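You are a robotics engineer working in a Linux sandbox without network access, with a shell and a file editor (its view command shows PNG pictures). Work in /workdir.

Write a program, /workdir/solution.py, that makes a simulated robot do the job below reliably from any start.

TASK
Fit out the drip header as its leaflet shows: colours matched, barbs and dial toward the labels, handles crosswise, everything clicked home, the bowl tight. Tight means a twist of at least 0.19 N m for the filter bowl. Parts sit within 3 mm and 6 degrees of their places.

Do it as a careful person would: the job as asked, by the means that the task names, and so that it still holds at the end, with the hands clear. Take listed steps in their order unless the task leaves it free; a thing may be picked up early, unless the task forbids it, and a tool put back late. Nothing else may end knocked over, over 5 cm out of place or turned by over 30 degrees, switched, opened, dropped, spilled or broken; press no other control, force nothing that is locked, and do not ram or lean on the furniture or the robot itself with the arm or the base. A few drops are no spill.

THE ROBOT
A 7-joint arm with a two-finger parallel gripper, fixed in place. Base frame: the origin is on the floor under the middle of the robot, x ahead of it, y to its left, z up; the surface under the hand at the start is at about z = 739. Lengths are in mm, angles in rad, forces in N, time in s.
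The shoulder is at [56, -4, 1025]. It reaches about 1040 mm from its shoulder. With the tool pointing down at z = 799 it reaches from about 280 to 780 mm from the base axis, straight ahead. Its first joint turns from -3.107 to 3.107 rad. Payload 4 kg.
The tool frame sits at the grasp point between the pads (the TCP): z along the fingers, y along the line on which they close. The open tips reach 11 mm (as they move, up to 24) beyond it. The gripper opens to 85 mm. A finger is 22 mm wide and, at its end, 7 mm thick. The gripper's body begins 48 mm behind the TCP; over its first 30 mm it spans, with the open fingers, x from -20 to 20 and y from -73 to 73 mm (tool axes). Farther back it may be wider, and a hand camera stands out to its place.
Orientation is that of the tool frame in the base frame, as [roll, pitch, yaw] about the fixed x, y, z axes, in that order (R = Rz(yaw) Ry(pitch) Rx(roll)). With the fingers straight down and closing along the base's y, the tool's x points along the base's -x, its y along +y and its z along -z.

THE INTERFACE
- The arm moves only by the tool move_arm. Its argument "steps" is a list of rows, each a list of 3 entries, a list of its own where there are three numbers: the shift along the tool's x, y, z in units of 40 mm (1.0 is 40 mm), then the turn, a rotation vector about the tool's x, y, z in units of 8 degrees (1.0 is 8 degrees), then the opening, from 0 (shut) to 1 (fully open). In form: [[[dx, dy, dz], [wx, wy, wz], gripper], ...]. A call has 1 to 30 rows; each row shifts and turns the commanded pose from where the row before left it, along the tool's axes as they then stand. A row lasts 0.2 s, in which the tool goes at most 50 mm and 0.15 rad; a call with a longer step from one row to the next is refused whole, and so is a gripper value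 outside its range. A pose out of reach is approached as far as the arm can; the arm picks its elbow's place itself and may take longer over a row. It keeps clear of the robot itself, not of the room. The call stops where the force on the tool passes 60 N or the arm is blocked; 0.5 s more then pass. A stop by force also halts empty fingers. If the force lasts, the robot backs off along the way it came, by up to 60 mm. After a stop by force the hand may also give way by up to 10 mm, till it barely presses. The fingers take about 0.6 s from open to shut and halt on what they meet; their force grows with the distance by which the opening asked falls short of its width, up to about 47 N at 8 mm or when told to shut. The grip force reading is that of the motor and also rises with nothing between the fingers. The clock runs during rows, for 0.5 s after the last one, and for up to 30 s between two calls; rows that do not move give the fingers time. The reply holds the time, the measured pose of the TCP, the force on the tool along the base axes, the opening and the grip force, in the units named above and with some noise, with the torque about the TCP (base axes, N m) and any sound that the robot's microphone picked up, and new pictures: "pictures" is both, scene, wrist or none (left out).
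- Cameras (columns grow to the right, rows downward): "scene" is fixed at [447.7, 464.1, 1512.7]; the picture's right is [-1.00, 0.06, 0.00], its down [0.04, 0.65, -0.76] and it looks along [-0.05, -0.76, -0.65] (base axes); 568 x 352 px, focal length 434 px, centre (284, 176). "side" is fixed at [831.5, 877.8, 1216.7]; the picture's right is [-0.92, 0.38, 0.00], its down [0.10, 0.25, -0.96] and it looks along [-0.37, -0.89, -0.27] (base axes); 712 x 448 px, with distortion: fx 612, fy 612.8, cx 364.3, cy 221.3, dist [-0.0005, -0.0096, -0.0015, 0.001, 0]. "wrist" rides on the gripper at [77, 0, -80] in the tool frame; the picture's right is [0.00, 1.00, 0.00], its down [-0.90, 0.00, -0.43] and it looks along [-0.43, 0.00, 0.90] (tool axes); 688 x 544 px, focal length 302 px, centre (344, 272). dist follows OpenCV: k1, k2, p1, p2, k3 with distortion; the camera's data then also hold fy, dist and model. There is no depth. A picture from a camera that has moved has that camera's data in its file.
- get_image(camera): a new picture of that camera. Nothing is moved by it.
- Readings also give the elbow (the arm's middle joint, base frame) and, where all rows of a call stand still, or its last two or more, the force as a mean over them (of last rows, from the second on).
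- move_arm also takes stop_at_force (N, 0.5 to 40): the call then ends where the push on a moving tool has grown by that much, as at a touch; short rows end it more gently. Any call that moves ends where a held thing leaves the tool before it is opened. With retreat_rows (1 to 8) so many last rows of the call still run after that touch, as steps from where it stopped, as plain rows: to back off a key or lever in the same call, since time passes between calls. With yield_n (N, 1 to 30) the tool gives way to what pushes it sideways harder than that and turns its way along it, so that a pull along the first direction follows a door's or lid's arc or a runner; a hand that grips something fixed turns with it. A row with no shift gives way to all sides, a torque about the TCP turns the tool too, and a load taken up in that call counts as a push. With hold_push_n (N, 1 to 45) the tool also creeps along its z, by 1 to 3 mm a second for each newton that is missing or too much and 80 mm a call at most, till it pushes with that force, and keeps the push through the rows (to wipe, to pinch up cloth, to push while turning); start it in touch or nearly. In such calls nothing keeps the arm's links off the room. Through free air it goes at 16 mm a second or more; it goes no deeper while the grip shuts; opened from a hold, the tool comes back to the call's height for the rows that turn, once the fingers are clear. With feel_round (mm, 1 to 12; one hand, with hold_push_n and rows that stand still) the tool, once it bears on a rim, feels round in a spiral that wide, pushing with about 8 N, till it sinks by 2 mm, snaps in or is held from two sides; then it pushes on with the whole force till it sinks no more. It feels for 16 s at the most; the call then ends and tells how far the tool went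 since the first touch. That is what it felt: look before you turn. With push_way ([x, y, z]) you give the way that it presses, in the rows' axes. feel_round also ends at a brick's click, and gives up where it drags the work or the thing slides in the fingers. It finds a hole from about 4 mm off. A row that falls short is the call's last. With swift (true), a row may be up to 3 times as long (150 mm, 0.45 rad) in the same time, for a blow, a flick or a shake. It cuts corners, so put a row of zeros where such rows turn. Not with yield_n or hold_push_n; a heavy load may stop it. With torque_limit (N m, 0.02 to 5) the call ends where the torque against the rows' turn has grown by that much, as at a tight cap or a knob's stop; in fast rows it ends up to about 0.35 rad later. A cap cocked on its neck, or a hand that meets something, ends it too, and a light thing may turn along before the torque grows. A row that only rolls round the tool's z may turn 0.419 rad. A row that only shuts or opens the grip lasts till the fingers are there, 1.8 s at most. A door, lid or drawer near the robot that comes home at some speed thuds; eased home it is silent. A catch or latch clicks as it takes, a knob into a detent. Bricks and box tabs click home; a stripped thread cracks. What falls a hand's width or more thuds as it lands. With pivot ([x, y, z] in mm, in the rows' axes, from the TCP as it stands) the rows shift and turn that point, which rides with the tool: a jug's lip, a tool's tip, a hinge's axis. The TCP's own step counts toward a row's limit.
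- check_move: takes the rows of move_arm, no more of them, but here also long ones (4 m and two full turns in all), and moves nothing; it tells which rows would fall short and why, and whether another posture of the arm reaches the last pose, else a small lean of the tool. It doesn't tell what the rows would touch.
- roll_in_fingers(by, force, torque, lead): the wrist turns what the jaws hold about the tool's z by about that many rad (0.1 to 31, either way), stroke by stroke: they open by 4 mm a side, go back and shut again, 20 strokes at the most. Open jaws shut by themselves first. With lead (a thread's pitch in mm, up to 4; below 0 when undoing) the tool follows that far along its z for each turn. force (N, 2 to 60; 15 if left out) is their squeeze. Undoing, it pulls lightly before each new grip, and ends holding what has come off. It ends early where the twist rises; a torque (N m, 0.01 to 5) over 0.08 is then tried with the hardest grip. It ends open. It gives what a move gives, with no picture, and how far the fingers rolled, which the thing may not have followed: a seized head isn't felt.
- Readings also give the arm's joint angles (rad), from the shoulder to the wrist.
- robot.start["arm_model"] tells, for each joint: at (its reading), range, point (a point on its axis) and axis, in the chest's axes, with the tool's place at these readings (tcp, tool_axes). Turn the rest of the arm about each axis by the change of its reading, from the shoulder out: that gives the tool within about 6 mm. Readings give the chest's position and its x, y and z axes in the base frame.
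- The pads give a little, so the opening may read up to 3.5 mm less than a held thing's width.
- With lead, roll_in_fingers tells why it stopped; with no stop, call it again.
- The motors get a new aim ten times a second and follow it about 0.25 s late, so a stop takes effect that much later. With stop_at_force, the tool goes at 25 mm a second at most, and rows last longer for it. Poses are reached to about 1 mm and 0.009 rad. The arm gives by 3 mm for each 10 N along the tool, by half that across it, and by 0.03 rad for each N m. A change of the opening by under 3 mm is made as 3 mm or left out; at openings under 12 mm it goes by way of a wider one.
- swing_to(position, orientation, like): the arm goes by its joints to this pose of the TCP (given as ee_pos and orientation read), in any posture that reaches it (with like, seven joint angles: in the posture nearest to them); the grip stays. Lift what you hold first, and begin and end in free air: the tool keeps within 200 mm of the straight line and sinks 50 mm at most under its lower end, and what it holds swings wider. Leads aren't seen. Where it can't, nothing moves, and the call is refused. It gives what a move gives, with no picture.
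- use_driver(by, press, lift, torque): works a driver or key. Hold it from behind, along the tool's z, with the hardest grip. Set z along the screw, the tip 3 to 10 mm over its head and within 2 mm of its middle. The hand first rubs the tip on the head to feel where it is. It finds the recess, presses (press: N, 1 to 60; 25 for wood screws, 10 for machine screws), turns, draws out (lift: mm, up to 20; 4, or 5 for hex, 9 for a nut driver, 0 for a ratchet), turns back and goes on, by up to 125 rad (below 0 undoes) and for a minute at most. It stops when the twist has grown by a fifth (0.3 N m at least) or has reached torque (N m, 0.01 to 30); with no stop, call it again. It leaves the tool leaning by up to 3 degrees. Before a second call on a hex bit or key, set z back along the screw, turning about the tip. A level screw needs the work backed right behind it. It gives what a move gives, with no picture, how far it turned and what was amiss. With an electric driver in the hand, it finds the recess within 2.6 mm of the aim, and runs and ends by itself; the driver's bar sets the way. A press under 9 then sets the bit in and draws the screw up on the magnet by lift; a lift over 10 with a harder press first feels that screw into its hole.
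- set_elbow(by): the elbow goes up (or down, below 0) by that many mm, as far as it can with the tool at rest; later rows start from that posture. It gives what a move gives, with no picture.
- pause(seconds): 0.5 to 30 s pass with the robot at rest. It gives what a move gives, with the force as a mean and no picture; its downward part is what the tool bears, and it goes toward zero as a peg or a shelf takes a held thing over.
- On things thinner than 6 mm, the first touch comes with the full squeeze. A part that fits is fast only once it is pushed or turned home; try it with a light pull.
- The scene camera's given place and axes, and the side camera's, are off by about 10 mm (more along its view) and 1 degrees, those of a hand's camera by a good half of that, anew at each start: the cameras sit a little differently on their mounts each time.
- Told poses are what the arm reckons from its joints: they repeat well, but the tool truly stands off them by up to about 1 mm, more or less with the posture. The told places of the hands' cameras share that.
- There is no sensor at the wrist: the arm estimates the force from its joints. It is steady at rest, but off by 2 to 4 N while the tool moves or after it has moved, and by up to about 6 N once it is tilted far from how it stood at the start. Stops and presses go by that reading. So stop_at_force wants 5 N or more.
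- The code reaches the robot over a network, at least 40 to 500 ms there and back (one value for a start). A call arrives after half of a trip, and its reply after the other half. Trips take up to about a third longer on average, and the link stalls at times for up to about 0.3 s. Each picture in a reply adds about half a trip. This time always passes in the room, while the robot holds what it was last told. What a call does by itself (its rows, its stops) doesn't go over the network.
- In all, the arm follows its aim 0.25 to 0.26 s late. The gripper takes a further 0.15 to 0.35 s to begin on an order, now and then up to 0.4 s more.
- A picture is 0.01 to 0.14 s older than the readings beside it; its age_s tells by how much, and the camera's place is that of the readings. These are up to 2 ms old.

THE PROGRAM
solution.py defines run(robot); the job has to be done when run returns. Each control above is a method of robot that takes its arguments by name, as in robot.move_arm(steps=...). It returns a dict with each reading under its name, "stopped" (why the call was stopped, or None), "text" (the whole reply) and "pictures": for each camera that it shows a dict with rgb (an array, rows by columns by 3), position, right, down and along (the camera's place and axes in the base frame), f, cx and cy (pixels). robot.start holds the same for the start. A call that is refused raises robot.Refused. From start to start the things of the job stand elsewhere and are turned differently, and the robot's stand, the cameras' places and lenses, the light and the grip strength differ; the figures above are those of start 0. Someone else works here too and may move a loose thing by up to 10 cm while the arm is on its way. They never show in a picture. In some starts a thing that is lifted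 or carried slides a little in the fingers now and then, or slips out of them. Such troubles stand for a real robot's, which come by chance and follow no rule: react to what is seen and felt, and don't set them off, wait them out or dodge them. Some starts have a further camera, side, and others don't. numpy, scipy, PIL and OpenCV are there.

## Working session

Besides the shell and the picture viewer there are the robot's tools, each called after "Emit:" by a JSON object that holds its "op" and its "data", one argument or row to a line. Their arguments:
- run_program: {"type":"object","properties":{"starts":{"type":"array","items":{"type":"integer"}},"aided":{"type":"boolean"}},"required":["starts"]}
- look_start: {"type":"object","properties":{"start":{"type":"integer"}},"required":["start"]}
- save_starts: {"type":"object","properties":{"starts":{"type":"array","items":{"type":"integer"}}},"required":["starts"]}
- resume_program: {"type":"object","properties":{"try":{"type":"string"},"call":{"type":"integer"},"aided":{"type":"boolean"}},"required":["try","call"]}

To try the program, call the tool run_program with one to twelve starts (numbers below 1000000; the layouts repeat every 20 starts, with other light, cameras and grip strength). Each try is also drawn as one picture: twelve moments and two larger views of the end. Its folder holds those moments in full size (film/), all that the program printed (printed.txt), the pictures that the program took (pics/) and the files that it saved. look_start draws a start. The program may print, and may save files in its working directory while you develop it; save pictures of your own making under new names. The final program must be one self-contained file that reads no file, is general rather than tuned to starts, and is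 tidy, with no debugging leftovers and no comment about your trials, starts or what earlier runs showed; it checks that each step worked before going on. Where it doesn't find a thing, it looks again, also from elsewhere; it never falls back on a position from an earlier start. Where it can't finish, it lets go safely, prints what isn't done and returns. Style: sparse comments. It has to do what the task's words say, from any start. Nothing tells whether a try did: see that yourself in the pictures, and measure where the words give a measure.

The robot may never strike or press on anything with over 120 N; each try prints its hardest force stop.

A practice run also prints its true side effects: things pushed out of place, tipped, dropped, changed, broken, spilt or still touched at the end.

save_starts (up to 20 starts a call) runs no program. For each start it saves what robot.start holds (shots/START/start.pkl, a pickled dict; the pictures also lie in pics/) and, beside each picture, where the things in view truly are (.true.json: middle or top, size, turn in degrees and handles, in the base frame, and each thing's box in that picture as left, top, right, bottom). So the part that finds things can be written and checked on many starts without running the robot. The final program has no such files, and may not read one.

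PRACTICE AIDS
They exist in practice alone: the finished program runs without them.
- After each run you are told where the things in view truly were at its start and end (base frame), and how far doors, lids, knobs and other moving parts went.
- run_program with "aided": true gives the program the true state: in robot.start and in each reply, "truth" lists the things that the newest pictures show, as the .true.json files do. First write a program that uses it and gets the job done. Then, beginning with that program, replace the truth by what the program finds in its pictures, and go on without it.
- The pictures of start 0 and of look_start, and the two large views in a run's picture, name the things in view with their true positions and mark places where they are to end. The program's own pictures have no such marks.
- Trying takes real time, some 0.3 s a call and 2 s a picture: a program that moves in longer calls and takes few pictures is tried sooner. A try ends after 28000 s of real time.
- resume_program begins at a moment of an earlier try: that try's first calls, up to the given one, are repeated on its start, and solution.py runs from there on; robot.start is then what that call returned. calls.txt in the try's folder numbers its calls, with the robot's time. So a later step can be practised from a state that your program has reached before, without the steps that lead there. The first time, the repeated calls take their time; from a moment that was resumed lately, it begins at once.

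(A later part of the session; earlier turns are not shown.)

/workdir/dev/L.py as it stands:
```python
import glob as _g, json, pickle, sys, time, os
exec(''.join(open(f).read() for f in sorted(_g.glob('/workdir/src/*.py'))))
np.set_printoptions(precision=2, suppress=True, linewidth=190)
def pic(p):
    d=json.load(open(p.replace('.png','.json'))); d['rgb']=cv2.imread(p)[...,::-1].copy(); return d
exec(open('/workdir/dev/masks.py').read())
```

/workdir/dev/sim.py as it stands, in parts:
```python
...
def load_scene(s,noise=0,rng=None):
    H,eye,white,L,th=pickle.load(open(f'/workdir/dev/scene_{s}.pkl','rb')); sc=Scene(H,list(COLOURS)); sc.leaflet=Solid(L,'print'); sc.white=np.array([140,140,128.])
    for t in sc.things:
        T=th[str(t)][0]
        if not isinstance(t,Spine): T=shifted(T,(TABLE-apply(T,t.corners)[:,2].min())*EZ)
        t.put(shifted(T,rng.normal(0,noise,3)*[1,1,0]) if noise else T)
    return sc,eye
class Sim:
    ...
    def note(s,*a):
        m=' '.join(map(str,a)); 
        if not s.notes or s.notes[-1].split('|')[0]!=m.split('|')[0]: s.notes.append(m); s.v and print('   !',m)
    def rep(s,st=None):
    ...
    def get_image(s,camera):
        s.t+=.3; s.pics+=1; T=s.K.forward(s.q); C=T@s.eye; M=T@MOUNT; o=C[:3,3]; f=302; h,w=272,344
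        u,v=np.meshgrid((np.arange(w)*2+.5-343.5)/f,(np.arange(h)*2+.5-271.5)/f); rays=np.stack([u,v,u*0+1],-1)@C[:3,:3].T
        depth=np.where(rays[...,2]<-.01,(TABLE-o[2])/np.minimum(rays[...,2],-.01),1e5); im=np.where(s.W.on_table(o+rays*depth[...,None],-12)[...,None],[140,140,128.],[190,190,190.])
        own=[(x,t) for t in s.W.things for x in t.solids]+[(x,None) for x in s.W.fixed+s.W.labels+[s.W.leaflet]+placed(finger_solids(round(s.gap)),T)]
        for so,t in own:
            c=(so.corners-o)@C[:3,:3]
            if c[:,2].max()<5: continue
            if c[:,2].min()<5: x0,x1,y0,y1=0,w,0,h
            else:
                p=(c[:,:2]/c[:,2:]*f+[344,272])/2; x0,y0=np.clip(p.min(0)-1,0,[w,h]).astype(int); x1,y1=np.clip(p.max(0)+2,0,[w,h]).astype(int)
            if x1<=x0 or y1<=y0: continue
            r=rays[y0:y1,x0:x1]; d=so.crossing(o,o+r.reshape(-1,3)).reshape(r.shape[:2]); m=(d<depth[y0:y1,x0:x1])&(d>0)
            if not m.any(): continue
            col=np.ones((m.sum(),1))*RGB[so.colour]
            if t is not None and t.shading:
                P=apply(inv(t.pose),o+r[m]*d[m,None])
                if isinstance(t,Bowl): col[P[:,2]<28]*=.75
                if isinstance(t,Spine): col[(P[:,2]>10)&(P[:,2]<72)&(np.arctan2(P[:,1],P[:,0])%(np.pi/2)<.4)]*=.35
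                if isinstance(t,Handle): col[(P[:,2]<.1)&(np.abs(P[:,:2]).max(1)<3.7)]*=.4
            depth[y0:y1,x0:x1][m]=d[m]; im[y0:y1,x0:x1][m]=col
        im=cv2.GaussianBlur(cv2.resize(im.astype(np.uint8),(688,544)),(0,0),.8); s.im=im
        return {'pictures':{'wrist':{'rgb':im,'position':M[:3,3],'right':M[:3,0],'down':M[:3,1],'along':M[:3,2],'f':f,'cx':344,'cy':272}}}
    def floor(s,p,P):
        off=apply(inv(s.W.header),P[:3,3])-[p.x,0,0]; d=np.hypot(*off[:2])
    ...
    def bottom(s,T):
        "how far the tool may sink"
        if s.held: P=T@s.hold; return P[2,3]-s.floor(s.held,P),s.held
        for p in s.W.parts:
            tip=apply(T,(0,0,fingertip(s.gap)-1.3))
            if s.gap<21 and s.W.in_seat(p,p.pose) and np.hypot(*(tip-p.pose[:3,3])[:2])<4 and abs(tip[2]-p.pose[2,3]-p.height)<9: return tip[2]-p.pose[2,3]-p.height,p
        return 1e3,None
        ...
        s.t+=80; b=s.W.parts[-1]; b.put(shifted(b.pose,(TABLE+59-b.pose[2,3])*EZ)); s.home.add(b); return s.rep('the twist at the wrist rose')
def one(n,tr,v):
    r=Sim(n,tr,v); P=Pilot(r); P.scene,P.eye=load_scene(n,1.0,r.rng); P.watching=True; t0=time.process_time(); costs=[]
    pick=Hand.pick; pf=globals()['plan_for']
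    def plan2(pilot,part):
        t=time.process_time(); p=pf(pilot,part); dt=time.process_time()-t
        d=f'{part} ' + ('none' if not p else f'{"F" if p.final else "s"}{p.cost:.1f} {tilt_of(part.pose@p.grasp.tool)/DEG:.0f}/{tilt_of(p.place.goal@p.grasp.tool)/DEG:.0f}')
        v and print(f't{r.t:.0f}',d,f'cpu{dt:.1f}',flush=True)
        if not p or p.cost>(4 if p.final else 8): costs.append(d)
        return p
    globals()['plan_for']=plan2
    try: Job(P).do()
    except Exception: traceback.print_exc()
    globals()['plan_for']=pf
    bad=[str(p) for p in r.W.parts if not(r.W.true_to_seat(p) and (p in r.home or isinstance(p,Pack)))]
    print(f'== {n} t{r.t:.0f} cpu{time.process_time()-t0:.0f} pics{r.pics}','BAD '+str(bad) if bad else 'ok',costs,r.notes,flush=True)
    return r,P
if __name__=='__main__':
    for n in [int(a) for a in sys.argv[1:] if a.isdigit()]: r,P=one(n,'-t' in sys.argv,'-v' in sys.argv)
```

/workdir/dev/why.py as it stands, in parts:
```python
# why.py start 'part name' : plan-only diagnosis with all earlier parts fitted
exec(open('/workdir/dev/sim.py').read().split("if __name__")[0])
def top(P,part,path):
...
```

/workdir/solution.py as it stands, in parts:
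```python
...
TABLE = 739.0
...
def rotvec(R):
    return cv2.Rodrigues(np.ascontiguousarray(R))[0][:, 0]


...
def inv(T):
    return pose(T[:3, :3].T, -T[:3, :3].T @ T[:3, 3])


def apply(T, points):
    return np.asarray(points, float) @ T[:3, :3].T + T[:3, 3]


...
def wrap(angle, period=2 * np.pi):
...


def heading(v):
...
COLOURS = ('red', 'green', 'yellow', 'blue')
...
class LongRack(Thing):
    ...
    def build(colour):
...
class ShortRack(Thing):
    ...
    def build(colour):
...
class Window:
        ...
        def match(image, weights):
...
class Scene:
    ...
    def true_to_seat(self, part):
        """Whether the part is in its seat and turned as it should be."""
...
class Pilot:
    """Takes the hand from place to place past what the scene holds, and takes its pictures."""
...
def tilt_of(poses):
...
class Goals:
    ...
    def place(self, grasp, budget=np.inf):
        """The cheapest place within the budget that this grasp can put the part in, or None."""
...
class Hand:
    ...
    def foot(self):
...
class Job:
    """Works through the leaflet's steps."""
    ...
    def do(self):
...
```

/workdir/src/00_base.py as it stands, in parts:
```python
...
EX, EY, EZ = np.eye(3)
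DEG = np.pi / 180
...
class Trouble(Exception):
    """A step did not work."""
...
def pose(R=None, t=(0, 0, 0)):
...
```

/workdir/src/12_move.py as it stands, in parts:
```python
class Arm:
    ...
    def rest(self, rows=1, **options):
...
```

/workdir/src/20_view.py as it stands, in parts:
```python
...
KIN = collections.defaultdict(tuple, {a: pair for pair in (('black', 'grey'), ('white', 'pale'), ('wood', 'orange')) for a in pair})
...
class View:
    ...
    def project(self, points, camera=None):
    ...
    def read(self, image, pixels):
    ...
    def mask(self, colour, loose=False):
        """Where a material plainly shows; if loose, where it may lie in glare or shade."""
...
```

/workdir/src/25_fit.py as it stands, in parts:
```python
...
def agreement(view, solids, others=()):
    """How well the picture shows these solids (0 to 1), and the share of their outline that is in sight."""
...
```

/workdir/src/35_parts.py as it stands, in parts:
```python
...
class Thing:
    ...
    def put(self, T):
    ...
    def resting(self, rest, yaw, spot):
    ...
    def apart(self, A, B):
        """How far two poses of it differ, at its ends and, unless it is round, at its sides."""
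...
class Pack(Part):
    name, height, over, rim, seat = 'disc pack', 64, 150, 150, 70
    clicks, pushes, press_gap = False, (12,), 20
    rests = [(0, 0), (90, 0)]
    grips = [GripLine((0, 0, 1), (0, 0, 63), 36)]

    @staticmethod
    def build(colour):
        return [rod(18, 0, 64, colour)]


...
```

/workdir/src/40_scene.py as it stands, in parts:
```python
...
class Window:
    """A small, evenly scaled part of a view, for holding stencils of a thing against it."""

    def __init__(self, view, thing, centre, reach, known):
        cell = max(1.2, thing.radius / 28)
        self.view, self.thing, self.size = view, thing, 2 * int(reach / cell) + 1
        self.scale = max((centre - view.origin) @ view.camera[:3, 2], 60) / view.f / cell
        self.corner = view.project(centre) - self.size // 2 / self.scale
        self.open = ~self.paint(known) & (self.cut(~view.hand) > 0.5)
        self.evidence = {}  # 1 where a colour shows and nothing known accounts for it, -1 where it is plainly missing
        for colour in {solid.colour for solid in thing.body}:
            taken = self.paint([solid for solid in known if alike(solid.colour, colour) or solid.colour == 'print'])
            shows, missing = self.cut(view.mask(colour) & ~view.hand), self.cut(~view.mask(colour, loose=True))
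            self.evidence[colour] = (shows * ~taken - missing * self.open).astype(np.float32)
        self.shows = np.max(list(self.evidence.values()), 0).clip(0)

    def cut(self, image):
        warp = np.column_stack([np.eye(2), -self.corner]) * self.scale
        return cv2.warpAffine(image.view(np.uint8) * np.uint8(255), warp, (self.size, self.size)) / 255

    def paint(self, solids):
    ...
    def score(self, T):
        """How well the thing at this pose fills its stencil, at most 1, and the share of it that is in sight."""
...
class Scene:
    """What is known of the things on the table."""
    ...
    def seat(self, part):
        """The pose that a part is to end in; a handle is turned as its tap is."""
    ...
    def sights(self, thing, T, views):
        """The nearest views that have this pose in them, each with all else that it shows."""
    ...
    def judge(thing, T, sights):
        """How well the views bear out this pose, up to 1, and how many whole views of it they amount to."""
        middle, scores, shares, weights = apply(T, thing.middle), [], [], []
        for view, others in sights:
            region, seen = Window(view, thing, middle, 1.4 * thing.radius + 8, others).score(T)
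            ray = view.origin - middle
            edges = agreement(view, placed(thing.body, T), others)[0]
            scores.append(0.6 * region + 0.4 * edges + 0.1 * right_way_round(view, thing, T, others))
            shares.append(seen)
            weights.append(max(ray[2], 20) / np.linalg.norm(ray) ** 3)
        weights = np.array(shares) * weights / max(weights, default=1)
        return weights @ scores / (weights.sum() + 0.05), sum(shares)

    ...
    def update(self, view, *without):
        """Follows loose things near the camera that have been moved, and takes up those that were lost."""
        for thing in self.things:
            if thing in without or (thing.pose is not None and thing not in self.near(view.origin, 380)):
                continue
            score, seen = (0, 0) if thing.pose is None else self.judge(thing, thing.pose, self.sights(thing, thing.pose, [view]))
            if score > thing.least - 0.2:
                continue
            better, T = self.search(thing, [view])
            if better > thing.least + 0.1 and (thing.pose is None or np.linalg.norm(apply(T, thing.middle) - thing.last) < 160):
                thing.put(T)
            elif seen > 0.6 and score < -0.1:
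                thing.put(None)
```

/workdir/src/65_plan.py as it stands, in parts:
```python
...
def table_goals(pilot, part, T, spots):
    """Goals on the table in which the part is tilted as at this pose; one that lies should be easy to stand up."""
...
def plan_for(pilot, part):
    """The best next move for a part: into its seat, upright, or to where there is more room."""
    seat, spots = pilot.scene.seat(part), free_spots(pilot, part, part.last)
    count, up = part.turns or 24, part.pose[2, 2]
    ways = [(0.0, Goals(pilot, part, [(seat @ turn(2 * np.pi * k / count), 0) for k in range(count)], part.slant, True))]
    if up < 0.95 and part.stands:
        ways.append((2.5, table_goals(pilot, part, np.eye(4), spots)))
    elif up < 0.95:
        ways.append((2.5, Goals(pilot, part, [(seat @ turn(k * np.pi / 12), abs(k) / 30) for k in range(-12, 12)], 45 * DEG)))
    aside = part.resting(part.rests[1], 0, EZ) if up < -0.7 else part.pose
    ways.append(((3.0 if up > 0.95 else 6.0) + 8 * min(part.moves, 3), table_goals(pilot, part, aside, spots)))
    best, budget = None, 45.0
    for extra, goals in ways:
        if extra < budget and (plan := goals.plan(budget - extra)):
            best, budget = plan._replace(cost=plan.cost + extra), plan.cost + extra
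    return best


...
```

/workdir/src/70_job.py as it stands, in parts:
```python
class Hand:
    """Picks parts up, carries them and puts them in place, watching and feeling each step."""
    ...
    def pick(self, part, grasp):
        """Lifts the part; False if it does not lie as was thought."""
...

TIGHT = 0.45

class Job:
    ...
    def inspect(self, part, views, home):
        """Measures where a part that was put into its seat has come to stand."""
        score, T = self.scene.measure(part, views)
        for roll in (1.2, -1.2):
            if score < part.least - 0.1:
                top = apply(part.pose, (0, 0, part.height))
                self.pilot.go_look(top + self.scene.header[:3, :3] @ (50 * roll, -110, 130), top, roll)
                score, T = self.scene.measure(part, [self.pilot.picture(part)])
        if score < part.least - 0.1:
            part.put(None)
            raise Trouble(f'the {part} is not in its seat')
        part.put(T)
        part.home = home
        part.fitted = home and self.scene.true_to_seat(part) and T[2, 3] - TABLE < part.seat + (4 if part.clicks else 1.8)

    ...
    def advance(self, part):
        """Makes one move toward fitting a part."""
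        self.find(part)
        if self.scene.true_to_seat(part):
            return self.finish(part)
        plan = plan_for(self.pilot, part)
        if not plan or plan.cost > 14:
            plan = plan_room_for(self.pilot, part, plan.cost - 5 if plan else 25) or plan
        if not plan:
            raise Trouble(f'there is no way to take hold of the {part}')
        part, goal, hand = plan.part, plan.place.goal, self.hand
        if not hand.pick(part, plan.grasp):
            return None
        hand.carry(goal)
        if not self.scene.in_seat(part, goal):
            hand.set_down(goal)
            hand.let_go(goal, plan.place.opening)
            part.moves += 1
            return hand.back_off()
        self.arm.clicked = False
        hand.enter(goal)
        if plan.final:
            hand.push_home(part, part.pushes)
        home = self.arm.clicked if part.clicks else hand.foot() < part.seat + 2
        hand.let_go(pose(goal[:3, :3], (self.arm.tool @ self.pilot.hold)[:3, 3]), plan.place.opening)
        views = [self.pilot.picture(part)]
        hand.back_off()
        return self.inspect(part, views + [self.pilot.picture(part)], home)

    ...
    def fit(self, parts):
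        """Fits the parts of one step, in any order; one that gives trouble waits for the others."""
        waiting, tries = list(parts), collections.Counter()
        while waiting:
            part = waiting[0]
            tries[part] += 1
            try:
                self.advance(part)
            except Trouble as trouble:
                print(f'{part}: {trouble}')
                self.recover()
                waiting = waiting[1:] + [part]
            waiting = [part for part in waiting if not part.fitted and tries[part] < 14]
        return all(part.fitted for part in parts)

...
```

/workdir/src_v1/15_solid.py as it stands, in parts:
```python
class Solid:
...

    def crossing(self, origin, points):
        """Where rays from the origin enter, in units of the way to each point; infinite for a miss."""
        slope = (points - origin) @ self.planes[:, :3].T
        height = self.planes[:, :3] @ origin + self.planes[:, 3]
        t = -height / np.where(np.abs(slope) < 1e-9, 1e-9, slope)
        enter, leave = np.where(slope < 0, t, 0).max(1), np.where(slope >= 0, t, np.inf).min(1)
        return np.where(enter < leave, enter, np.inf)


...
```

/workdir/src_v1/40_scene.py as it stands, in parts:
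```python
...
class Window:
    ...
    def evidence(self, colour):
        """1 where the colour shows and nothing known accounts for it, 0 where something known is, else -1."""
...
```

View /tmp/m.png

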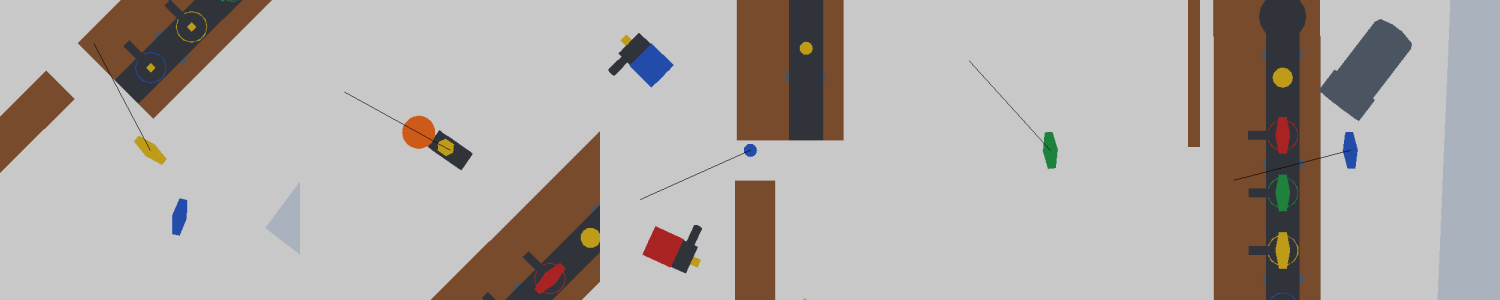

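```bash
cd /workdir; python3 - <<'E'
p='src/65_plan.py'; s=open(p).read()
s=s.replace('''for k in range(-12, 12)], 45 * DEG)))
    aside = part.resting(part.rests[1], 0, EZ) if up < -0.7 else part.pose
    ways.append(((3.0 if up > 0.95 else 6.0) + 8 * min(part.moves, 3), table_goals(pilot, part, aside, spots)))
''','''for k in range(-12, 12)], 32 * DEG)))
    for T in [part.pose] if up > -0.1 else [part.resting(rest, 0, EZ) for rest in part.rests if 0 < rest[0] < 95]:
        ways.append(((3.0 if up > 0.95 else 6.0) + 8 * min(part.moves, 3), table_goals(pilot, part, T, spots)))
''')
open(p,'w').write(s)
p='dev/sim.py'; s=open(p).read()
s=s.replace('''        v and print(f't{r.t:.0f}',d''','''        w=[x for x in r.W.parts if str(x)==str(part)][0]
        if (e:=part.apart(part.pose,w.pose))>5: d+=f' ERR{e:.0f}(up{part.pose[2,2]:.2f}/{w.pose[2,2]:.2f})'
        if not p: pickle.dump({str(t):t.pose for t in pilot.scene.things},open(f'/tmp/none_{n}.pkl','wb'))
        v and print(f't{r.t:.0f}',d''')
s=s.replace("if not p or p.cost>(4 if p.final else 8): costs.append(d)","if (not p or p.cost>(4 if p.final else 8) or 'ERR' in d) and d not in costs: costs.append(d)")
open(p,'w').write(s)
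E
(OMP_NUM_THREADS=1 python3 dev/sim.py 0 > /tmp/a.txt 2>&1 & OMP_NUM_THREADS=1 python3 dev/sim.py 10 13 > /tmp/b.txt 2>&1; wait); cut -c1-600 /tmp/a.txt | uniq | head -40; cut -c1-600 /tmp/b.txt | uniq | head -40
```

```text
red handle: there is no way to take hold of the red handle
yellow handle: there is no way to take hold of the yellow handle
red handle: there is no way to take hold of the red handle
== 0 t1034 cpu85 pics145 BAD ['bowl'] ['red handle none ERR16(up-0.16/1.00)', 'yellow handle none ERR21(up0.09/1.00)', 'red handle s9.9 10/10 ERR21(up0.08/1.00)', 'gauge s9.3 47/52'] []
blue cartridge: there is no way to take hold of the blue cartridge
== 10 t85 cpu11 pics18 BAD ['blue cartridge', 'red tap', 'green tap', 'yellow tap', 'blue tap', 'red handle', 'green handle', 'yellow handle', 'blue handle', 'gauge', 'spine', 'disc pack', 'bowl'] ['blue cartridge none ERR26(up0.03/1.00)'] []
green handle: there is no way to take hold of the green handle
== 13 t943 cpu83 pics139 ok ['green tap s4.3 38/52 ERR33(up-0.01/0.00)', 'green handle none ERR29(up0.02/1.00)', 'blue handle none'] []
```

```bash
cd /workdir; python3 - <<'E'
p='src/40_scene.py'; s=open(p).read()
s=s.replace('''            score, seen = (0, 0) if thing.pose is None else self.judge(thing, thing.pose, self.sights(thing, thing.pose, [view]))
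            if score > thing.least - 0.2:
                continue
''','''            score, seen = (0, 1) if thing.pose is None else self.judge(thing, thing.pose, self.sights(thing, thing.pose, [view]))
            if score > thing.least - 0.25 or seen < 0.6:
                continue
''').replace("elif seen > 0.6 and score < -0.1:","elif score < -0.1:")
open(p,'w').write(s)
p='src/70_job.py'; s=open(p).read()
s=s.replace('''        if not plan:
            raise Trouble(f'there is no way''','''        if not plan:
            part.put(None)
            raise Trouble(f'there is no way''')
open(p,'w').write(s)
p='dev/sim.py'; s=open(p).read()
s=s.replace('''    globals()['plan_for']=plan2
''','''    globals()['plan_for']=plan2
    def pick2(self,part,g):
        b=part.pose; x=pick(self,part,g)
        w=[x for x in r.W.parts if str(x)==str(part)][0]
        if not x: r.note('nopick',part,'|','lost' if part.pose is None else f'moved{part.apart(b,part.pose):.0f} err{part.apart(w.pose,part.pose):.0f}')
        return x
    Hand.pick=pick2
''').replace("    globals()['plan_for']=pf\n","    globals()['plan_for']=pf; Hand.pick=pick\n")
open(p,'w').write(s)
E
(OMP_NUM_THREADS=1 python3 dev/sim.py -v 0 2>&1 | tail -22 > /tmp/a.txt & OMP_NUM_THREADS=1 python3 dev/sim.py 10 > /tmp/b.txt 2>&1; wait); cut -c1-600 /tmp/a.txt | uniq | head -40; cut -c1-600 /tmp/b.txt | uniq | head -40
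```

```text
t30 green cartridge s4.1 30/30 cpu1.5
t63 green cartridge F1.6 0/0 cpu0.9
t94 yellow cartridge F1.6 0/0 cpu0.9
t119 blue cartridge F1.6 0/0 cpu0.7
t144 red tap s6.3 24/68 cpu0.3
t173 red tap F0.9 0/0 cpu0.4
t208 green tap s4.3 45/45 cpu0.2
t246 green tap F0.9 0/0 cpu0.4
t278 yellow tap s7.1 7/7 cpu0.2
t305 yellow tap s4.2 45/45 cpu0.4
t343 yellow tap F0.9 0/0 cpu0.4
t376 blue tap s4.9 37/52 cpu0.2
t413 blue tap F1.0 0/0 cpu0.4
t445 red handle F1.7 0/0 cpu0.1
t475 green handle F1.8 0/0 cpu0.1
t500 yellow handle F1.8 0/0 cpu0.1
t534 blue handle F1.7 0/0 cpu0.1
t561 gauge s9.3 47/52 cpu0.3
t601 gauge F3.5 46/23 cpu0.4
t643 spine F0.5 0/0 cpu0.7
t680 disc pack F0.6 0/0 cpu0.6
== 0 t1024 cpu61 pics144 BAD ['bowl'] ['gauge s9.3 47/52'] []
== 10 t976 cpu59 pics139 ok ['gauge s9.5 18/18'] []
```

```bash
cd /workdir; sed -n 1,200p dev/x.py | cut -c1-220 | head -80; cat dev/h_survey.py; ls runs | tail -12; head -c 1500 shots/0/pics/000_scene.true.json 2>/dev/null || ls shots/0 shots/0/pics
```

```text
# helpers for aided experiments
import pickle, os, time, re
np.set_printoptions(precision=2, suppress=True, linewidth=190)
NAMES={'cartridge':'flow cartridge','tap':'line tap','handle':'tap handle','gauge':'pressure gauge','spine':'filter spine','disc pack':'filter disc pack','bowl':'filter bowl'}
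def tname(p): return (p.colour+' ' if p.colour in COLOURS else '')+NAMES[p.name]
def centre(p): return apply(p.pose,(p.corners.max(0)+p.corners.min(0))/2)
LOG=open('log.txt','a')
def log(*a): print(*a,file=LOG,flush=True)
class X:
    def __init__(s,robot,n=None):
        s.n=n if n is not None else int(os.getcwd().split('start')[-1].split('_')[0])
        s.P=P=Pilot(robot); s.arm=P.arm; s.robot=robot
        H,P.eye,P.white,L,th=pickle.load(open(f'/workdir/dev/scene_{s.n}.pkl','rb'))
        P.scene=s.sc=Scene(H,list(COLOURS)); s.sc.leaflet=LEAFLET.at(L); s.H=H
        for t in s.sc.things: t.put(*th[str(t)])
        s.by={str(t):t for t in s.sc.things}
        tr={t['name']:t for t in robot.start['truth']}
        sp=s.by['spine']
        if 'filter spine' in tr: sp.put(pose(t=np.array(tr['filter spine']['centre'])-46*EZ),spread(1,1,.5,.01,.01,.1))
        old=s.arm.note
        def note(r):
            old(r); s.r=r
        s.arm.note=note
    def pic(s,tag=''):
        r=s.robot.get_image(camera='wrist'); s.truth={t['name']:t for t in r.get('truth',[])}
        log('pic',tag); return View(r['pictures']['wrist'],s.arm.gap,s.P.eye,s.P.white)
    def true(s,p):
        t=s.truth.get(tname(p))
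        if t: log('  true',p,apply(inv(s.H),t['centre']),'yaw',round(wrap(t['yaw']*DEG-heading(s.H[:,0]))/DEG),'tilt',t['tilt'])
    def seat(s,p,yaw=0): return s.H@pose(rot(yaw*EZ),(p.x,0,p.seat))
    def seats(s,p): return [(s.seat(p,a),0) for a in np.arange(p.turns or 24)*2*np.pi/(p.turns or 24)]
    def spots(s,p,rest=(0,0)):
        c=apply(p.pose,p.middle); sol=s.P.obstacles(p); out=[]
        for dx,dy in itertools.product(range(-240,241,40),repeat=2):
            q=np.array([c[0]+dx,c[1]+dy,TABLE])
            if not s.sc.on_table(q): continue
            room=clearance(pose(t=q),np.array([[0,0,10,0.]]),sol,100)
            out.append((np.hypot(dx,dy)/300+max(90-room,0)/20+abs(np.hypot(q[0]-60,q[1])-480)/300,q))
        out.sort(key=lambda a:a[0])
        return [(p.resting(rest,a*np.pi/6,q),c) for c,q in out[:4] for a in range(12)]
    def pick(s,p,goals,lift,slant):
        t=time.time(); pl=plan_move(s.P,p,goals,lift,slant); 
        if pl is None: raise Trouble(f'no plan {p}')
        T=p.pose@pl.grasp.tool; log(p,'plan',round(pl.cost,2),'tilts',tilt_of(T)/DEG,tilt_of(pl.goal@pl.grasp.tool)/DEG,pl.opening,pl.release,pl.grasp.tool[:3,3],round(time.time()-t,1))
        s.arm.opening=pl.opening/85
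        s.P.travel(s.P.model.track(s.P.model.easiest(*ways_out(T,HOVER)),backed(T,HOVER)))
        v=s.pic('hover'); s.true(p)
        old=p.pose; tip=0.003 if old[2,2]>.999 else .05
        p.put(*refine(s.sc.sights(p,p.pose,[v]),p.body,p.pose,spread(2,2,0.3,tip,tip,.1))); log('  moved',(inv(old)@p.pose)[:3,3],rotvec((inv(old)@p.pose)[:3,:3])/DEG,apply(inv(s.H),centre(p)))
        T=p.pose@pl.grasp.tool
        s.arm.line(backed(T,45)); ok=s.arm.line(T,10,stop_at_force=10); s.arm.settle(T); log('  down',ok,s.arm.stopped,s.arm.force)
        v=s.pic('down')
        old=p.pose; p.put(*refine(s.sc.sights(p,p.pose,[v]),p.body,p.pose,p.doubt*4+spread(.5,.5,.2,.002,.002,.01))); log('  moved',(inv(old)@p.pose)[:3,3],rotvec((inv(old)@p.pose)[:3,:3])/DEG)
        s.arm.set_gap(0); log('  grip',s.arm.gap,s.r['grasp_force'],s.arm.force)
        s.P.held,s.P.hold=p,inv(s.arm.tool)@p.pose; s.P.hold[1,3]-=apply(s.P.hold,p.grips[0].start)[1]*0; p.put(None)
        s.arm.rise(HOVER); s.inhand('lifted')
        return pl
    def inhand(s,tag):
        p=s.P.held; v=s.pic(tag); s.true(p); T=s.arm.tool@s.P.hold
        N,d=refine([(v,v.fingers+s.sc.solids(p)+s.sc.labels)],p.body,T,spread(1.5,1.5,1.5,.03,.03,.06)); E=inv(s.arm.tool)@N
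        log('  hold change (tool)',apply(E,p.middle)-apply(s.P.hold,p.middle),rotvec(E[:3,:3]@s.P.hold[:3,:3].T)/DEG,'gap',s.arm.gap,'est',apply(inv(s.H)@N,(p.corners.max(0)+p.corners.min(0))/2),'sd',np.sqrt(np.diag(d)))
        s.P.hold=E
    def over(s,G,lift):
        T=G@inv(s.P.hold); s.P.travel(s.P.model.track(s.P.model.easiest(*ways_out(T,lift)),shifted(T,lift*EZ))); s.inhand('over')
    def state(s,tag=''):
        F=inv(s.H)@s.arm.tool@(s.P.hold if s.P.held else np.eye(4)); R=s.H[:3,:3].T
        extra=' | '.join(l for l in re.split(r'\n',s.arm.text) if not re.match(r'(time|ee_pos|orientation|wrist_force|ft_torque|finger_gap|grasp_force|joint|elbow|chest|mean force)',l))
        log(f"  {tag} t{s.r['time']:.1f}",F[:3,3],rotvec(F[:3,:3])/DEG,'F',R@s.arm.force,'M',R@s.arm.torque,'gap',s.arm.gap,extra[:420])
    def goto(s,G,**k):
        r=s.arm.line(G@inv(s.P.hold),**k); return r
    def release(s,pl,up=70):
        p=s.P.held; p.put(s.arm.tool@s.P.hold,spread(2,2,1,.01,.01,.05)); s.arm.set_gap(pl.release); s.state('open'); s.P.held=None; s.arm.line(backed(s.arm.tool,up)); s.pic('released'); s.true(p)
    def stand(s,p):
        pl=s.pick(p,s.spots(p),HOVER,60*DEG); s.over(pl.goal,HOVER)
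        s.goto(shifted(pl.goal,8*EZ)); s.goto(shifted(pl.goal,-4*EZ),stride=3,stop_at_force=6); s.state('set'); s.release(pl)
        p.put(pl.goal,spread(2,2,.3,.003,.003,.1))
    def probe(s,G,top,step=1.5,fmax=50,low=-25):
        s.goto(shifted(G,top*EZ)); s.arm.settle(shifted(G,top*EZ)@inv(s.P.hold)); s.arm.rest(3); s.state('start'); f0=s.arm.force[2]
        z=top
        while z>low:
import pickle
def run(robot):
    open('survey.txt','w').write('x')
    P=Pilot(robot); views=survey(P); H=P.scene.header
    th={t['name']:t for t in robot.start['truth']}
    for n in ('filter bowl','pressure gauge','filter spine','red line tap'):
        if n in th:
            c=np.array(th[n]['centre']); side=level(np.random.default_rng(int(abs(c[0]))).uniform(0,6.28))
            try: P.look(c*[1,1,0]+(TABLE+230)*EZ+70*side,c)
            except Trouble as e: print(n,e)
    pickle.dump((H,P.eye),open('cal.pkl','wb'))
009_start0
009_start13
009_start14
009_start5
009_start6
010_start31
010_start32
010_start35
010_start36
010_start37
010_start38
010_start39
{"time_s": 0.0, "things": [{"name": "filter disc pack", "centre": [336.0, -152.0, 771.0], "size": [36.0, 36.0, 64.0], "yaw": -140.0, "tilt": 0, "foot_top_z": [739.0, 803.0], "box": [308, 229, 325, 260]}, {"name": "red flow cartridge", "centre": [237.0, -597.0, 755.0], "size": [14.0, 14.0, 32.0], "yaw": 155.0, "tilt": 0, "foot_top_z": [739.0, 771.0], "box": [328, 126, 333, 137]}, {"name": "green flow cartridge", "centre": [241.0, -787.0, 755.0], "size": [14.0, 14.0, 32.0], "yaw": 57.0, "tilt": 0, "foot_top_z": [739.0, 771.0], "box": [319, 93, 323, 103]}, {"name": "yellow flow cartridge", "centre": [282.0, -332.0, 755.0], "size": [14.0, 14.0, 32.0], "yaw": -163.0, "tilt": 0, "foot_top_z": [739.0, 771.0], "box": [325, 186, 332, 198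]}, {"name": "blue flow cartridge", "centre": [405.0, -573.0, 755.0], "size": [14.0, 14.0, 32.0], "yaw": -20.0, "tilt": 0, "foot_top_z": [739.0, 771.0], "box": [273, 133, 278, 144]}, {"name": "filter spine", "centre": [717.0, 3.0, 791.0], "size": [15.0, 15.0, 92.0], "yaw": -135.0, "tilt": 0, "foot_top_z": [745.0, 837.0], "box": [117, 297, 135, 326]}, {"name": "filter bowl", "centre": [632.0, -289.0, 766.0], "size": [56.0, 56.0, 107.0], "yaw": 62.0, "tilt": 92, "foot_top_z": [736.0, 796.0], "box": [169, 186, 210, 230]}, {"name": "pressure gauge", "centre": [369.0, -170.0, 773.0], "size": [45.0, 22.0, 70.0], "yaw": -34.0, "tilt": 165, "foot_top_z": [733.0, 812.0], "box": [289, 228, 309, 252]}, {"name": "red line tap", "centre": [294.0, -254.0, 753.0], "s
```

```bash
cd /workdir; cat > dev/h_log.py <<'E'
import pickle, os, time, re, traceback
np.set_printoptions(precision=1, suppress=True, linewidth=220)
NAMES={'cartridge':'flow cartridge','tap':'line tap','handle':'tap handle','gauge':'pressure gauge','spine':'filter spine','disc pack':'filter disc pack','bowl':'filter bowl'}
class D: log=None; t=0; n=0; pic=0; truth={}; P=None; quiet=False
def tname(p): return (p.colour+' ' if p.colour in COLOURS else '')+NAMES.get(p.name,p.name)
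def log(*a):
    if D.log: print(*[f'{x:.1f}' if isinstance(x,(float,np.floating)) else x for x in a],file=D.log,flush=True)
def hv(v): return np.asarray(v,float)@D.P.scene.header[:3,:3]
def vs_truth(p,T=None):
    T=p.pose if T is None else T; t=D.truth.get(tname(p))
    if not t or T is None: return ''
    c=apply(T,(p.corners.max(0)+p.corners.min(0))/2); hy=heading(D.P.scene.header[:3,0])/DEG
    return f"[err {hv(c-t['centre'])} true {apply(inv(D.P.scene.header),t['centre'])} yaw {wrap(t['yaw']-hy,360):.0f} tilt {t['tilt']}]"
def rel(T):
    F=inv(D.P.scene.header)@T; return f'{F[:3,3]} rv{rotvec(F[:3,:3])/DEG}'
class Spy:
    def __init__(s,r): s.r=r; s.start=r.start; s.Refused=r.Refused
    def __getattr__(s,name):
        def call(**k):
            try: x=getattr(s.r,name)(**k)
            except s.Refused as e: D.n+=1; log('    REFUSED',name,str(e)[:200]); raise
            D.n+=1; D.t=x.get('time',D.t)
            if name=='get_image': D.pic+=1; D.truth={t['name']:t for t in x.get('truth',[])}
            extra=' | '.join(l for l in x.get('text','').split('\n') if l and not re.match(r'(time|ee_pos|orientation|wrist_force|ft_torque|finger_gap|grasp_force|joint|elbow|chest|mean force|picture)',l))
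            opts={a:b for a,b in k.items() if a in('stop_at_force','hold_push_n','feel_round','torque')}
            if name!='get_image' and (x.get('stopped') or 'heard' in extra or 'hold_push_n' in k or name=='roll_in_fingers'):
                T=pose(Rotation.from_euler('xyz',x['orientation']).as_matrix(),x['ee_pos']); P=D.P
                log(f'    c{D.n} t{D.t:.0f}',*opts.items(),'foot' if P.held else 'tcp',apply(inv(P.scene.header),(T@P.hold if P.held else T)[:3,3]) if P.scene else '','F',np.array(x['wrist_force']).round(),'gap',x['finger_gap'],extra[:200])
            return x
        return call
def wrapm(cls,name,after=None,before=None):
    old=getattr(cls,name)
    def new(self,*a,**k):
        b=before(self,*a) if before else None
        x=old(self,*a,**k)
        if after: after(self,x,b,*a)
        return x
    setattr(cls,name,new)
def state():
    sc=D.P.scene
    return dict(model=D.P.model,H=sc.header,eye=D.P.eye,white=sc.white,leaflet=sc.leaflet.corners,opening=D.P.arm.opening,
                things={str(t):(t.pose,t.last,getattr(t,'home',0),getattr(t,'fitted',0),getattr(t,'moves',0)) for t in sc.things})
def b_adv(self,p):
    log(f'## {p} c{D.n} t{D.t:.0f} pic{D.pic} cpu{time.process_time():.0f}')
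    if not D.quiet: s=state(); s['model']=vars(s['model']); pickle.dump(s,open(f'state_{D.n}.pkl','wb'))
wrapm(Job,'advance',before=b_adv)
_plan_for=plan_for
def plan_for(pilot,p):
    t=time.process_time(); pl=_plan_for(pilot,p)
    log('  plan',p,'none' if not pl else f'{"F" if pl.final else "s"}{pl.cost:.1f} {tilt_of(p.pose@pl.grasp.tool)/DEG:.0f}/{tilt_of(pl.place.goal@pl.grasp.tool)/DEG:.0f} w{pl.grasp.width} tcp{pl.grasp.tool[:3,3]} open{pl.place.opening}',f'up{p.pose[2,2]:.2f} cpu{time.process_time()-t:.1f}')
    return pl
def a_follow(self,x,b,p,T,view,afresh):
    sc=self.scene
    log('  hover' if afresh else '  down',f'pic{D.pic}','LOST' if p.pose is None else f'moved {hv(p.last-apply(b,p.middle))} apart {p.apart(b,p.pose):.1f} score {sc.judge(p,p.pose,sc.sights(p,p.pose,[view]))[0]:.2f}',vs_truth(p),'REPLAN' if x is None else '')
wrapm(Hand,'follow',a_follow,lambda self,p,*a:p.pose)
def a_pick(self,x,b,p,g):
    if x: log('  picked gap',self.arm.gap,f'ref {self.reference[0]:.2f} off',apply(self.reference[1],p.middle)-apply(self.gripped,p.middle),rotvec(self.reference[1][:3,:3]@self.gripped[:3,:3].T)/DEG)
    else: log('  not picked')
wrapm(Hand,'pick',a_pick)
def a_seen(self,x,b,*a): D.seen=getattr(D,'seen',[])+[x]
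wrapm(Hand,'seen_hold',a_seen)
def b_check(self): D.seen=[]
def a_check(self,x,b):
    p=self.pilot.held; s,T=D.seen[0]; R=self.reference[1]
    log(f'  hold pic{D.pic} score {s:.2f} n{len(D.seen)} diff',apply(T,p.middle)-apply(R,p.middle),rotvec(T[:3,:3]@R[:3,:3].T)/DEG,f'apart {p.apart(T,R):.1f}','' if self.pilot.hold is self.gripped else f'SLID {p.apart(self.pilot.hold,self.gripped):.1f}',vs_truth(p,self.arm.tool@self.pilot.hold))
wrapm(Hand,'check_hold',a_check,b_check)
wrapm(Hand,'is_in',lambda self,x,b:log('  in' if x else '  NOT in','foot',self.foot()))
wrapm(Hand,'press',lambda self,x,b,p:log('  pressed foot',x,'click',self.arm.clicked))
wrapm(Hand,'set_down',lambda self,x,b,g:log('  set down',self.foot()-(g[2,3]-TABLE)))
def a_measure(self,x,b,p,views): log(f'  measure pic{D.pic} {x[0]:.2f}',rel(x[1]),vs_truth(p,x[1]))
wrapm(Scene,'measure',a_measure)
wrapm(Job,'inspect',lambda self,x,b,p,v,home:log('  ->',p,'home',home,'fitted',p.fitted))
def a_update(self,x,b,view,*w):
    for t,T in zip(self.things,b):
        if t.pose is not T: log(f'  update pic{D.pic}',t,'LOST' if t.pose is None else 'found' if T is None else f'apart {t.apart(T,t.pose):.0f} up {T[2,2]:.1f}>{t.pose[2,2]:.1f}',vs_truth(t))
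wrapm(Scene,'update',a_update,lambda self,*a:[t.pose for t in self.things])
def b_recover(self): log('  TROUBLE',re.sub(r'\s+',' ',traceback.format_exc().strip().split('\n')[-1]),'@',[f.name for f in traceback.extract_tb(__import__('sys').exc_info()[2])][1:])
wrapm(Job,'recover',before=b_recover)
wrapm(Pilot,'__init__',before=lambda self,r:setattr(D,'P',self))
wrapm(Job,'do',before=lambda self:log(f'surveyed t{D.t:.0f} missing',[str(t) for t in self.scene.things if t.pose is None]))
E
cat > dev/h_run.py <<'E'
_run=run
def run(robot):
    D.log=open('log.txt','a')
    _run(Spy(robot))
    log(f'END t{D.t:.0f} cpu{time.process_time():.0f} calls{D.n} pics{D.pic}',[str(p) for p in D.P.scene.parts if not p.fitted])
E
cat > dev/build.py <<'E'
import sys,glob
# build.py [harness.py ...] : concatenates src into solution.py
s=''.join(open(f).read() for f in sorted(glob.glob('/workdir/src/*.py')))
for h in sys.argv[1:]: s+='\n\n'+open(h).read()
open('/workdir/solution.py','w').write(s)
E
python3 - <<'E'
p='/workdir/dev/sim.py'; s=open(p).read()
a=s.index("def one(")
s=s[:a]+'''exec(open('/workdir/dev/h_log.py').read())
def one(n,tr,v):
    r=Sim(n,tr,v); D.log=open(f'/tmp/sim_{n}.txt','w'); D.quiet=True; D.n=D.pic=0
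    P=Pilot(Spy(r)); P.scene,P.eye=load_scene(n,1.0,r.rng); P.watching=True; t0=time.process_time()
    try:
        with contextlib.redirect_stdout(open(os.devnull,'w')): Job(P).do()
    except Exception: traceback.print_exc()
    bad=[str(p) for p in r.W.parts if not(r.W.true_to_seat(p) and (p in r.home or isinstance(p,Pack)))]
    L=open(f'/tmp/sim_{n}.txt').read()
    odd=collections.Counter(m[:60] for m in re.findall(r'plan (.*? (?:none|F(?:[4-9]|\\d\\d)\\.\\d \\S+|s(?:9|\\d\\d)\\.\\d \\S+))',L)+re.findall(r'Trouble: (.*) @',L)+re.findall('not picked|SLID|pressed|update',L))
    print(f'== {n} t{r.t:.0f} cpu{time.process_time()-t0:.0f} pics{r.pics}','BAD '+str(bad[:3]) if bad else 'ok',dict(odd),r.notes[:12],flush=True)
    return r,P
if __name__=='__main__':
    for n in [int(a) for a in sys.argv[1:] if a.isdigit()]: r,P=one(n,'-t' in sys.argv,'-v' in sys.argv)
'''
s=s.replace('''s.im=im
        return {'pictures':''','''s.im=im
        truth=[{'name':tname(t),'centre':apply(t.pose,(t.corners.max(0)+t.corners.min(0))/2),'yaw':heading(t.pose[:3,0])/DEG,'tilt':round(np.arccos(min(t.pose[2,2],1))/DEG)} for t in s.W.parts]
        return {'truth':truth,'time':s.t,'pictures':''')
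s=s.replace("s.notes.append(m); s.v and print('   !',m)","s.notes.append(m); log('   !',m)")
open(p,'w').write(s)
E
(OMP_NUM_THREADS=1 python3 dev/sim.py 0 > /tmp/a.txt 2>&1 & OMP_NUM_THREADS=1 python3 dev/sim.py 22 > /tmp/b.txt 2>&1; wait); cat /tmp/a.txt /tmp/b.txt; grep -A28 '## disc' /tmp/sim_0.txt | head -30 | cut -c1-220
```

```text
== 0 t1024 cpu76 pics144 BAD ['bowl'] {'gauge s9.3 47/52': 1, 'SLID': 2, 'pressed': 13} []
== 22 t905 cpu65 pics134 ok {} []
## disc pack c442 t680 pic112 cpu61
  plan disc pack F0.6 0/0 w36 tcp[ 0.   0.  42.7] open54 up1.00 cpu0.6
  hover pic113 moved [ 0.1 -0.1 -0. ] apart 0.1 score 0.94 [err [ 0. -0. -0.] true [ 120.3 -218.1   32.5] yaw 137 tilt 0] 
  down pic114 moved [-0.  0. -0.] apart 0.1 score 0.95 [err [-0.  0. -0.] true [ 120.3 -218.1   32.5] yaw 137 tilt 0] 
  picked gap 34.8 ref 0.94 off [ 0.   0.  -0.1] [-0.1  0.   0. ]
  hold pic116 score 0.92 n1 diff [-0. -0. -0.] [ 0.1 -0.2  0.3] apart 0.2  [err [-0.  0. -0.] true [  0.  -0. 207.] yaw 166 tilt 0]
    c460 t710 ('stop_at_force', 8) foot [-0.  -0.  70.4] F [0 0 0] gap 34.8 
  in foot 70.0
    c461 t712 ('hold_push_n', 12) foot [-0.  -0.  70.4] F [0 0 0] gap 34.8 
  measure pic118 0.43 [-0.   0.  76.1] rv[  0.   0. 165.] [err [-0.   0.   5.6] true [ -0.    0.  102.5] yaw 166 tilt 0]
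  -> disc pack home True fitted False
## disc pack c466 t717 pic118 cpu65
    c470 t721 ('stop_at_force', 7) tcp [  0.   -0.1 173.7] F [0 0 0] gap 20.0 
    c471 t723 ('hold_push_n', 15) tcp [  0.   -0.1 173.7] F [0 0 0] gap 20.0 
    c472 t725 ('hold_push_n', 6) tcp [  0.   -0.1 173.7] F [0 0 0] gap 20.0 
  pressed foot 86.0 click False
  measure pic119 0.04 [-0.   0.  76.1] rv[  0.   0. 165.] [err [-0.   0.   5.6] true [ -0.    0.  102.5] yaw 166 tilt 0]
  measure pic120 0.90 [-0.1 -0.  70.3] rv[  0.    0.  164.3] [err [-0.1 -0.  -0.1] true [ -0.    0.  102.5] yaw 166 tilt 0]
  -> disc pack home True fitted True
## disc pack c477 t735 pic120 cpu66
    c482 t746 ('stop_at_force', 7) tcp [  0.   -0.2 173.7] F [0 0 0] gap 20.0 
    c483 t748 ('hold_push_n', 15) tcp [  0.   -0.2 173.7] F [0 0 0] gap 20.0 
    c484 t749 ('hold_push_n', 6) tcp [  0.   -0.2 173.7] F [0 0 0] gap 20.0 
  pressed foot 86.0 click False
  measure pic121 0.04 [-0.1 -0.  70.3] rv[  0.    0.  164.3] [err [-0.1 -0.  -0.1] true [ -0.    0.  102.5] yaw 166 tilt 0]
  measure pic122 0.93 [-0.1 -0.  70.5] rv[  0.    0.  164.7] [err [-0.1 -0.   0.1] true [ -0.    0.  102.5] yaw 166 tilt 0]
  -> disc pack home True fitted True
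## disc pack c489 t759 pic122 cpu66
    c494 t770 ('stop_at_force', 7) tcp [  0.   -0.2 173.7] F [0 0 0] gap 20.0 
    c495 t772 ('hold_push_n', 15) tcp [  0.   -0.2 173.7] F [0 0 0] gap 20.0 
```

```bash
cd /workdir; cat > /tmp/p4.py <<'E'
exec(open('/workdir/dev/sim.py').read().split("if __name__")[0])
n=int(sys.argv[1])
r=Sim(n); P=Pilot(Spy(r)); P.scene,P.eye=load_scene(n); P.watching=True
for sc in (P.scene,r.W):
    for p in sc.parts[:14]: p.put(sc.seat(p)); p.fitted=True
J=Job(P); ims=[]
ms=Scene.measure
def measure(self,part,views):
    for v in views:
        s=self.sights(part,part.pose,[v]); print(len(s),self.judge(part,part.pose,s),[ (Window(v,part,part.last,1.4*part.radius+8,o).score(part.pose),agreement(v,part.solids,o)) for _,o in s])
        ims.append(v.raw[...,::-1])
    return ms(self,part,views)
Scene.measure=measure
J.advance(P.scene.parts[14])
cv2.imwrite('/tmp/m.png',cv2.resize(np.hstack(ims),None,fx=.6,fy=.6))
E
OMP_NUM_THREADS=1 python3 /tmp/p4.py 0 2>&1 | tail
```

```text
1 (np.float64(0.8166491755018072), np.float32(0.23304072)) [((np.float32(0.9968387), np.float32(0.23304072)), (0.9844049043995785, np.float64(0.32857142857142857)))]
1 (np.float64(0.0), np.float32(0.0)) [((np.float32(0.0), np.float32(0.0)), (0.9737152414729542, np.float64(0.1)))]
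```

View /tmp/m.png

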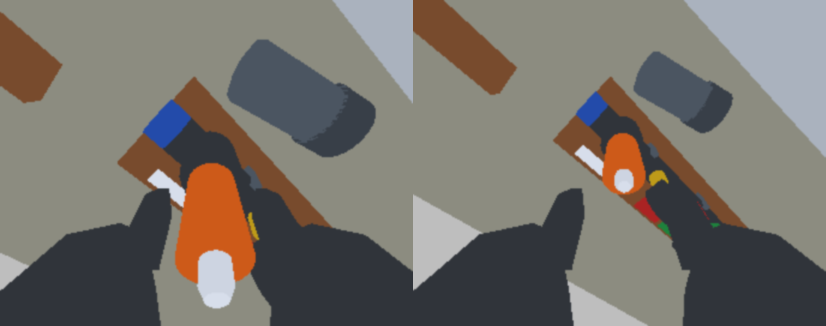

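```bash
cd /workdir; python3 - <<'E'
p='src/40_scene.py'; s=open(p).read()
a=s.index("    def __init__(self, view, thing, centre, reach, known):"); b=s.index("    def cut(self")
s=s[:a]+'''    def __init__(self, view, thing, centre, reach, known, T=None):
        cell = max(1.2, thing.radius / 28)
        self.view, self.thing, self.size = view, thing, 2 * int(reach / cell) + 1
        self.scale = max((centre - view.origin) @ view.camera[:3, 2], 60) / view.f / cell
        self.corner = view.project(centre) - self.size // 2 / self.scale
        in_front = known if T is None else [s for s in known if s.may_hide(apply(T, thing.corners), view.origin)]
        self.open = ~self.paint(in_front) & (self.cut(~view.hand) > 0.5)
        self.evidence = {}  # 1 where a colour shows and nothing known accounts for it, -1 where it is plainly missing
        self.shows = np.zeros(self.open.shape, np.float32)
        for colour in {solid.colour for solid in thing.body}:
            same, kin = (self.paint([s for s in known if s.colour in group]) for group in ((colour, 'print'), KIN[colour]))
            shows, missing = self.cut(view.mask(colour) & ~view.hand) * ~same, self.cut(~view.mask(colour, loose=True))
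            self.evidence[colour] = shows * (~kin | self.open) - missing * self.open
            self.shows = np.maximum(self.shows, shows * ~kin)

'''+s[b:]
s=s.replace("(self.size, self.size)) / 255","(self.size, self.size)) / np.float32(255)")
s=s.replace("Window(view, thing, middle, 1.4 * thing.radius + 8, others).score(T)","Window(view, thing, middle, 1.4 * thing.radius + 8, others, T).score(T)")
open(p,'w').write(s)
p='src/15_solid.py'; s=open(p).read()
s=s.replace('''    def crossing(self''','''    def may_hide(self, points, origin):
        return (np.vstack([points, origin]) @ self.planes[:, :3].T + self.planes[:, 3]).min(0).max() < -2

    def crossing(self''')
open(p,'w').write(s)
p='src/35_parts.py'; s=open(p).read()
s=s.replace("False, (12,), 20","False, (12,), 22")
open(p,'w').write(s)
p='src/70_job.py'; s=open(p).read()
s=s.replace("T[2, 3] - TABLE < part.seat + (4 if part.clicks else 1.8)","T[2, 3] - TABLE < part.seat + 3.5")
s=s.replace("else hand.foot() < part.seat + 2\n","else abs(hand.foot() - part.seat) < 2.5\n")
open(p,'w').write(s)
p='dev/sim.py'; s=open(p).read()
s=s.replace("if s.gap<21 and s.W.in_seat","if abs(s.gap-p.press_gap)<2 and s.W.in_seat")
open(p,'w').write(s)
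E
cat dev/ev.sh; cat dev/ev.py | head -40; OMP_NUM_THREADS=1 python3 /tmp/p4.py 0 2>&1 | tail -3 | cut -c1-200; mkdir -p /tmp/scenes_bak; cp dev/scene_*.pkl /tmp/scenes_bak/; time bash dev/ev.sh | cut -c1-250
```

```text
export OMP_NUM_THREADS=1 OPENBLAS_NUM_THREADS=1; cd /workdir; (python3 dev/ev.py 0 5 6 10 13 14 21 22 23 24 27 > /tmp/e1.txt 2>&1 &  python3 dev/ev.py 28 29 30 31 32 35 36 37 38 39 > /tmp/e2.txt 2>&1; wait); cat /tmp/e1.txt /tmp/e2.txt
# search evaluation on the survey data
exec(open('/workdir/dev/ds.py').read())
def mk(s,H,vs):
    sc=Scene(H,list(COLOURS))
    for v in vs: v.balance(sc)
    sc.white=np.median([v.white for v in vs],0)
    for v in vs: v.balance(sc)
    L=find_leaflet(vs,H); sc.leaflet=LEAFLET.at(L); return sc
def ev(s):
    H,eye,vs,near,th=get(s)
    sc=mk(s,H,vs); line=[]; t0=time.process_time()
    for p in sc.things:
        p.score,T=sc.search(p,vs)
        if p.score>p.least: p.put(T)
    for p in sc.things:
        if p.pose is None: line.append(f'{p} MISSING {p.score:.2f}'); continue
        if p.score<p.least+.1: line.append(f'{p} low {p.score:.2f}')
        if p in sc.racks: continue
        tr=th.get(tname(p)); 
        e=np.linalg.norm(centre(p)-tr['centre']) if tr else -1
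        if e>2.5 or e<0: line.append(f"{p} e{e:.1f} t{round(np.arccos(p.pose[2,2])/DEG)}/{tr and tr['tilt']}")
    pickle.dump((H,eye,sc.white,sc.leaflet.corners,{str(p):(p.pose,) for p in sc.things}),open(f'/workdir/dev/scene_{s}.pkl','wb'))
    print(s,f'{time.process_time()-t0:.0f}s','; '.join(line),flush=True)
if __name__=='__main__':
    for s in (list(map(int,sys.argv[1:])) or S): ev(s)
1 (np.float64(0.9037500012496724), np.float32(0.5068636)) [((np.float32(0.9968387), np.float32(0.23304072)), (0.9844049043995785, np.float64(0.32857142857142857)))]
1 (np.float64(0.8869121277798057), np.float32(0.43460298)) [((np.float32(0.0), np.float32(0.0)), (0.9737152414729542, np.float64(0.1)))]
0 28s 
5 27s 
6 29s 
10 38s 
13 27s 
14 21s 
21 24s 
22 24s red tap e5.2 t92/90
23 22s disc pack e2.5 t0/0; green tap e2.5 t89/90
24 25s 
27 30s 
28 30s 
29 32s spine e2.8 t0/0
30 35s 
31 32s yellow tap e15.9 t90/90
32 24s 
35 20s 
36 23s 
37 25s 
38 24s green tap e2.8 t91/90; yellow cartridge e2.6 t0/0
39 29s 
real	5m4.544s
user	9m42.063s
sys	0m1.243s
```

```bash
cd /workdir; cat > dev/h_short.py <<'E'
def do(self):
    log(f'surveyed t{D.t:.0f} missing',[str(t) for t in self.scene.things if t.pose is None])
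    n=int(os.getcwd().split('start')[-1].split('_')[0]); cols=COLOURS[n%3:n%3+2]
    for _, parts in itertools.groupby(self.scene.parts, type):
        self.fit([p for p in parts if p.colour in cols or p.colour not in COLOURS])
Job.do=do
TRIES=6
E
sed -i 's/tries\[part\] < 14/tries[part] < TRIES/; s/^TIGHT = 0.45/TIGHT = 0.45\nTRIES = 14/' src/70_job.py
python3 dev/build.py dev/h_log.py dev/h_short.py dev/h_run.py; python3 -c "exec(open('solution.py').read())"
```

```text
(no output)
```

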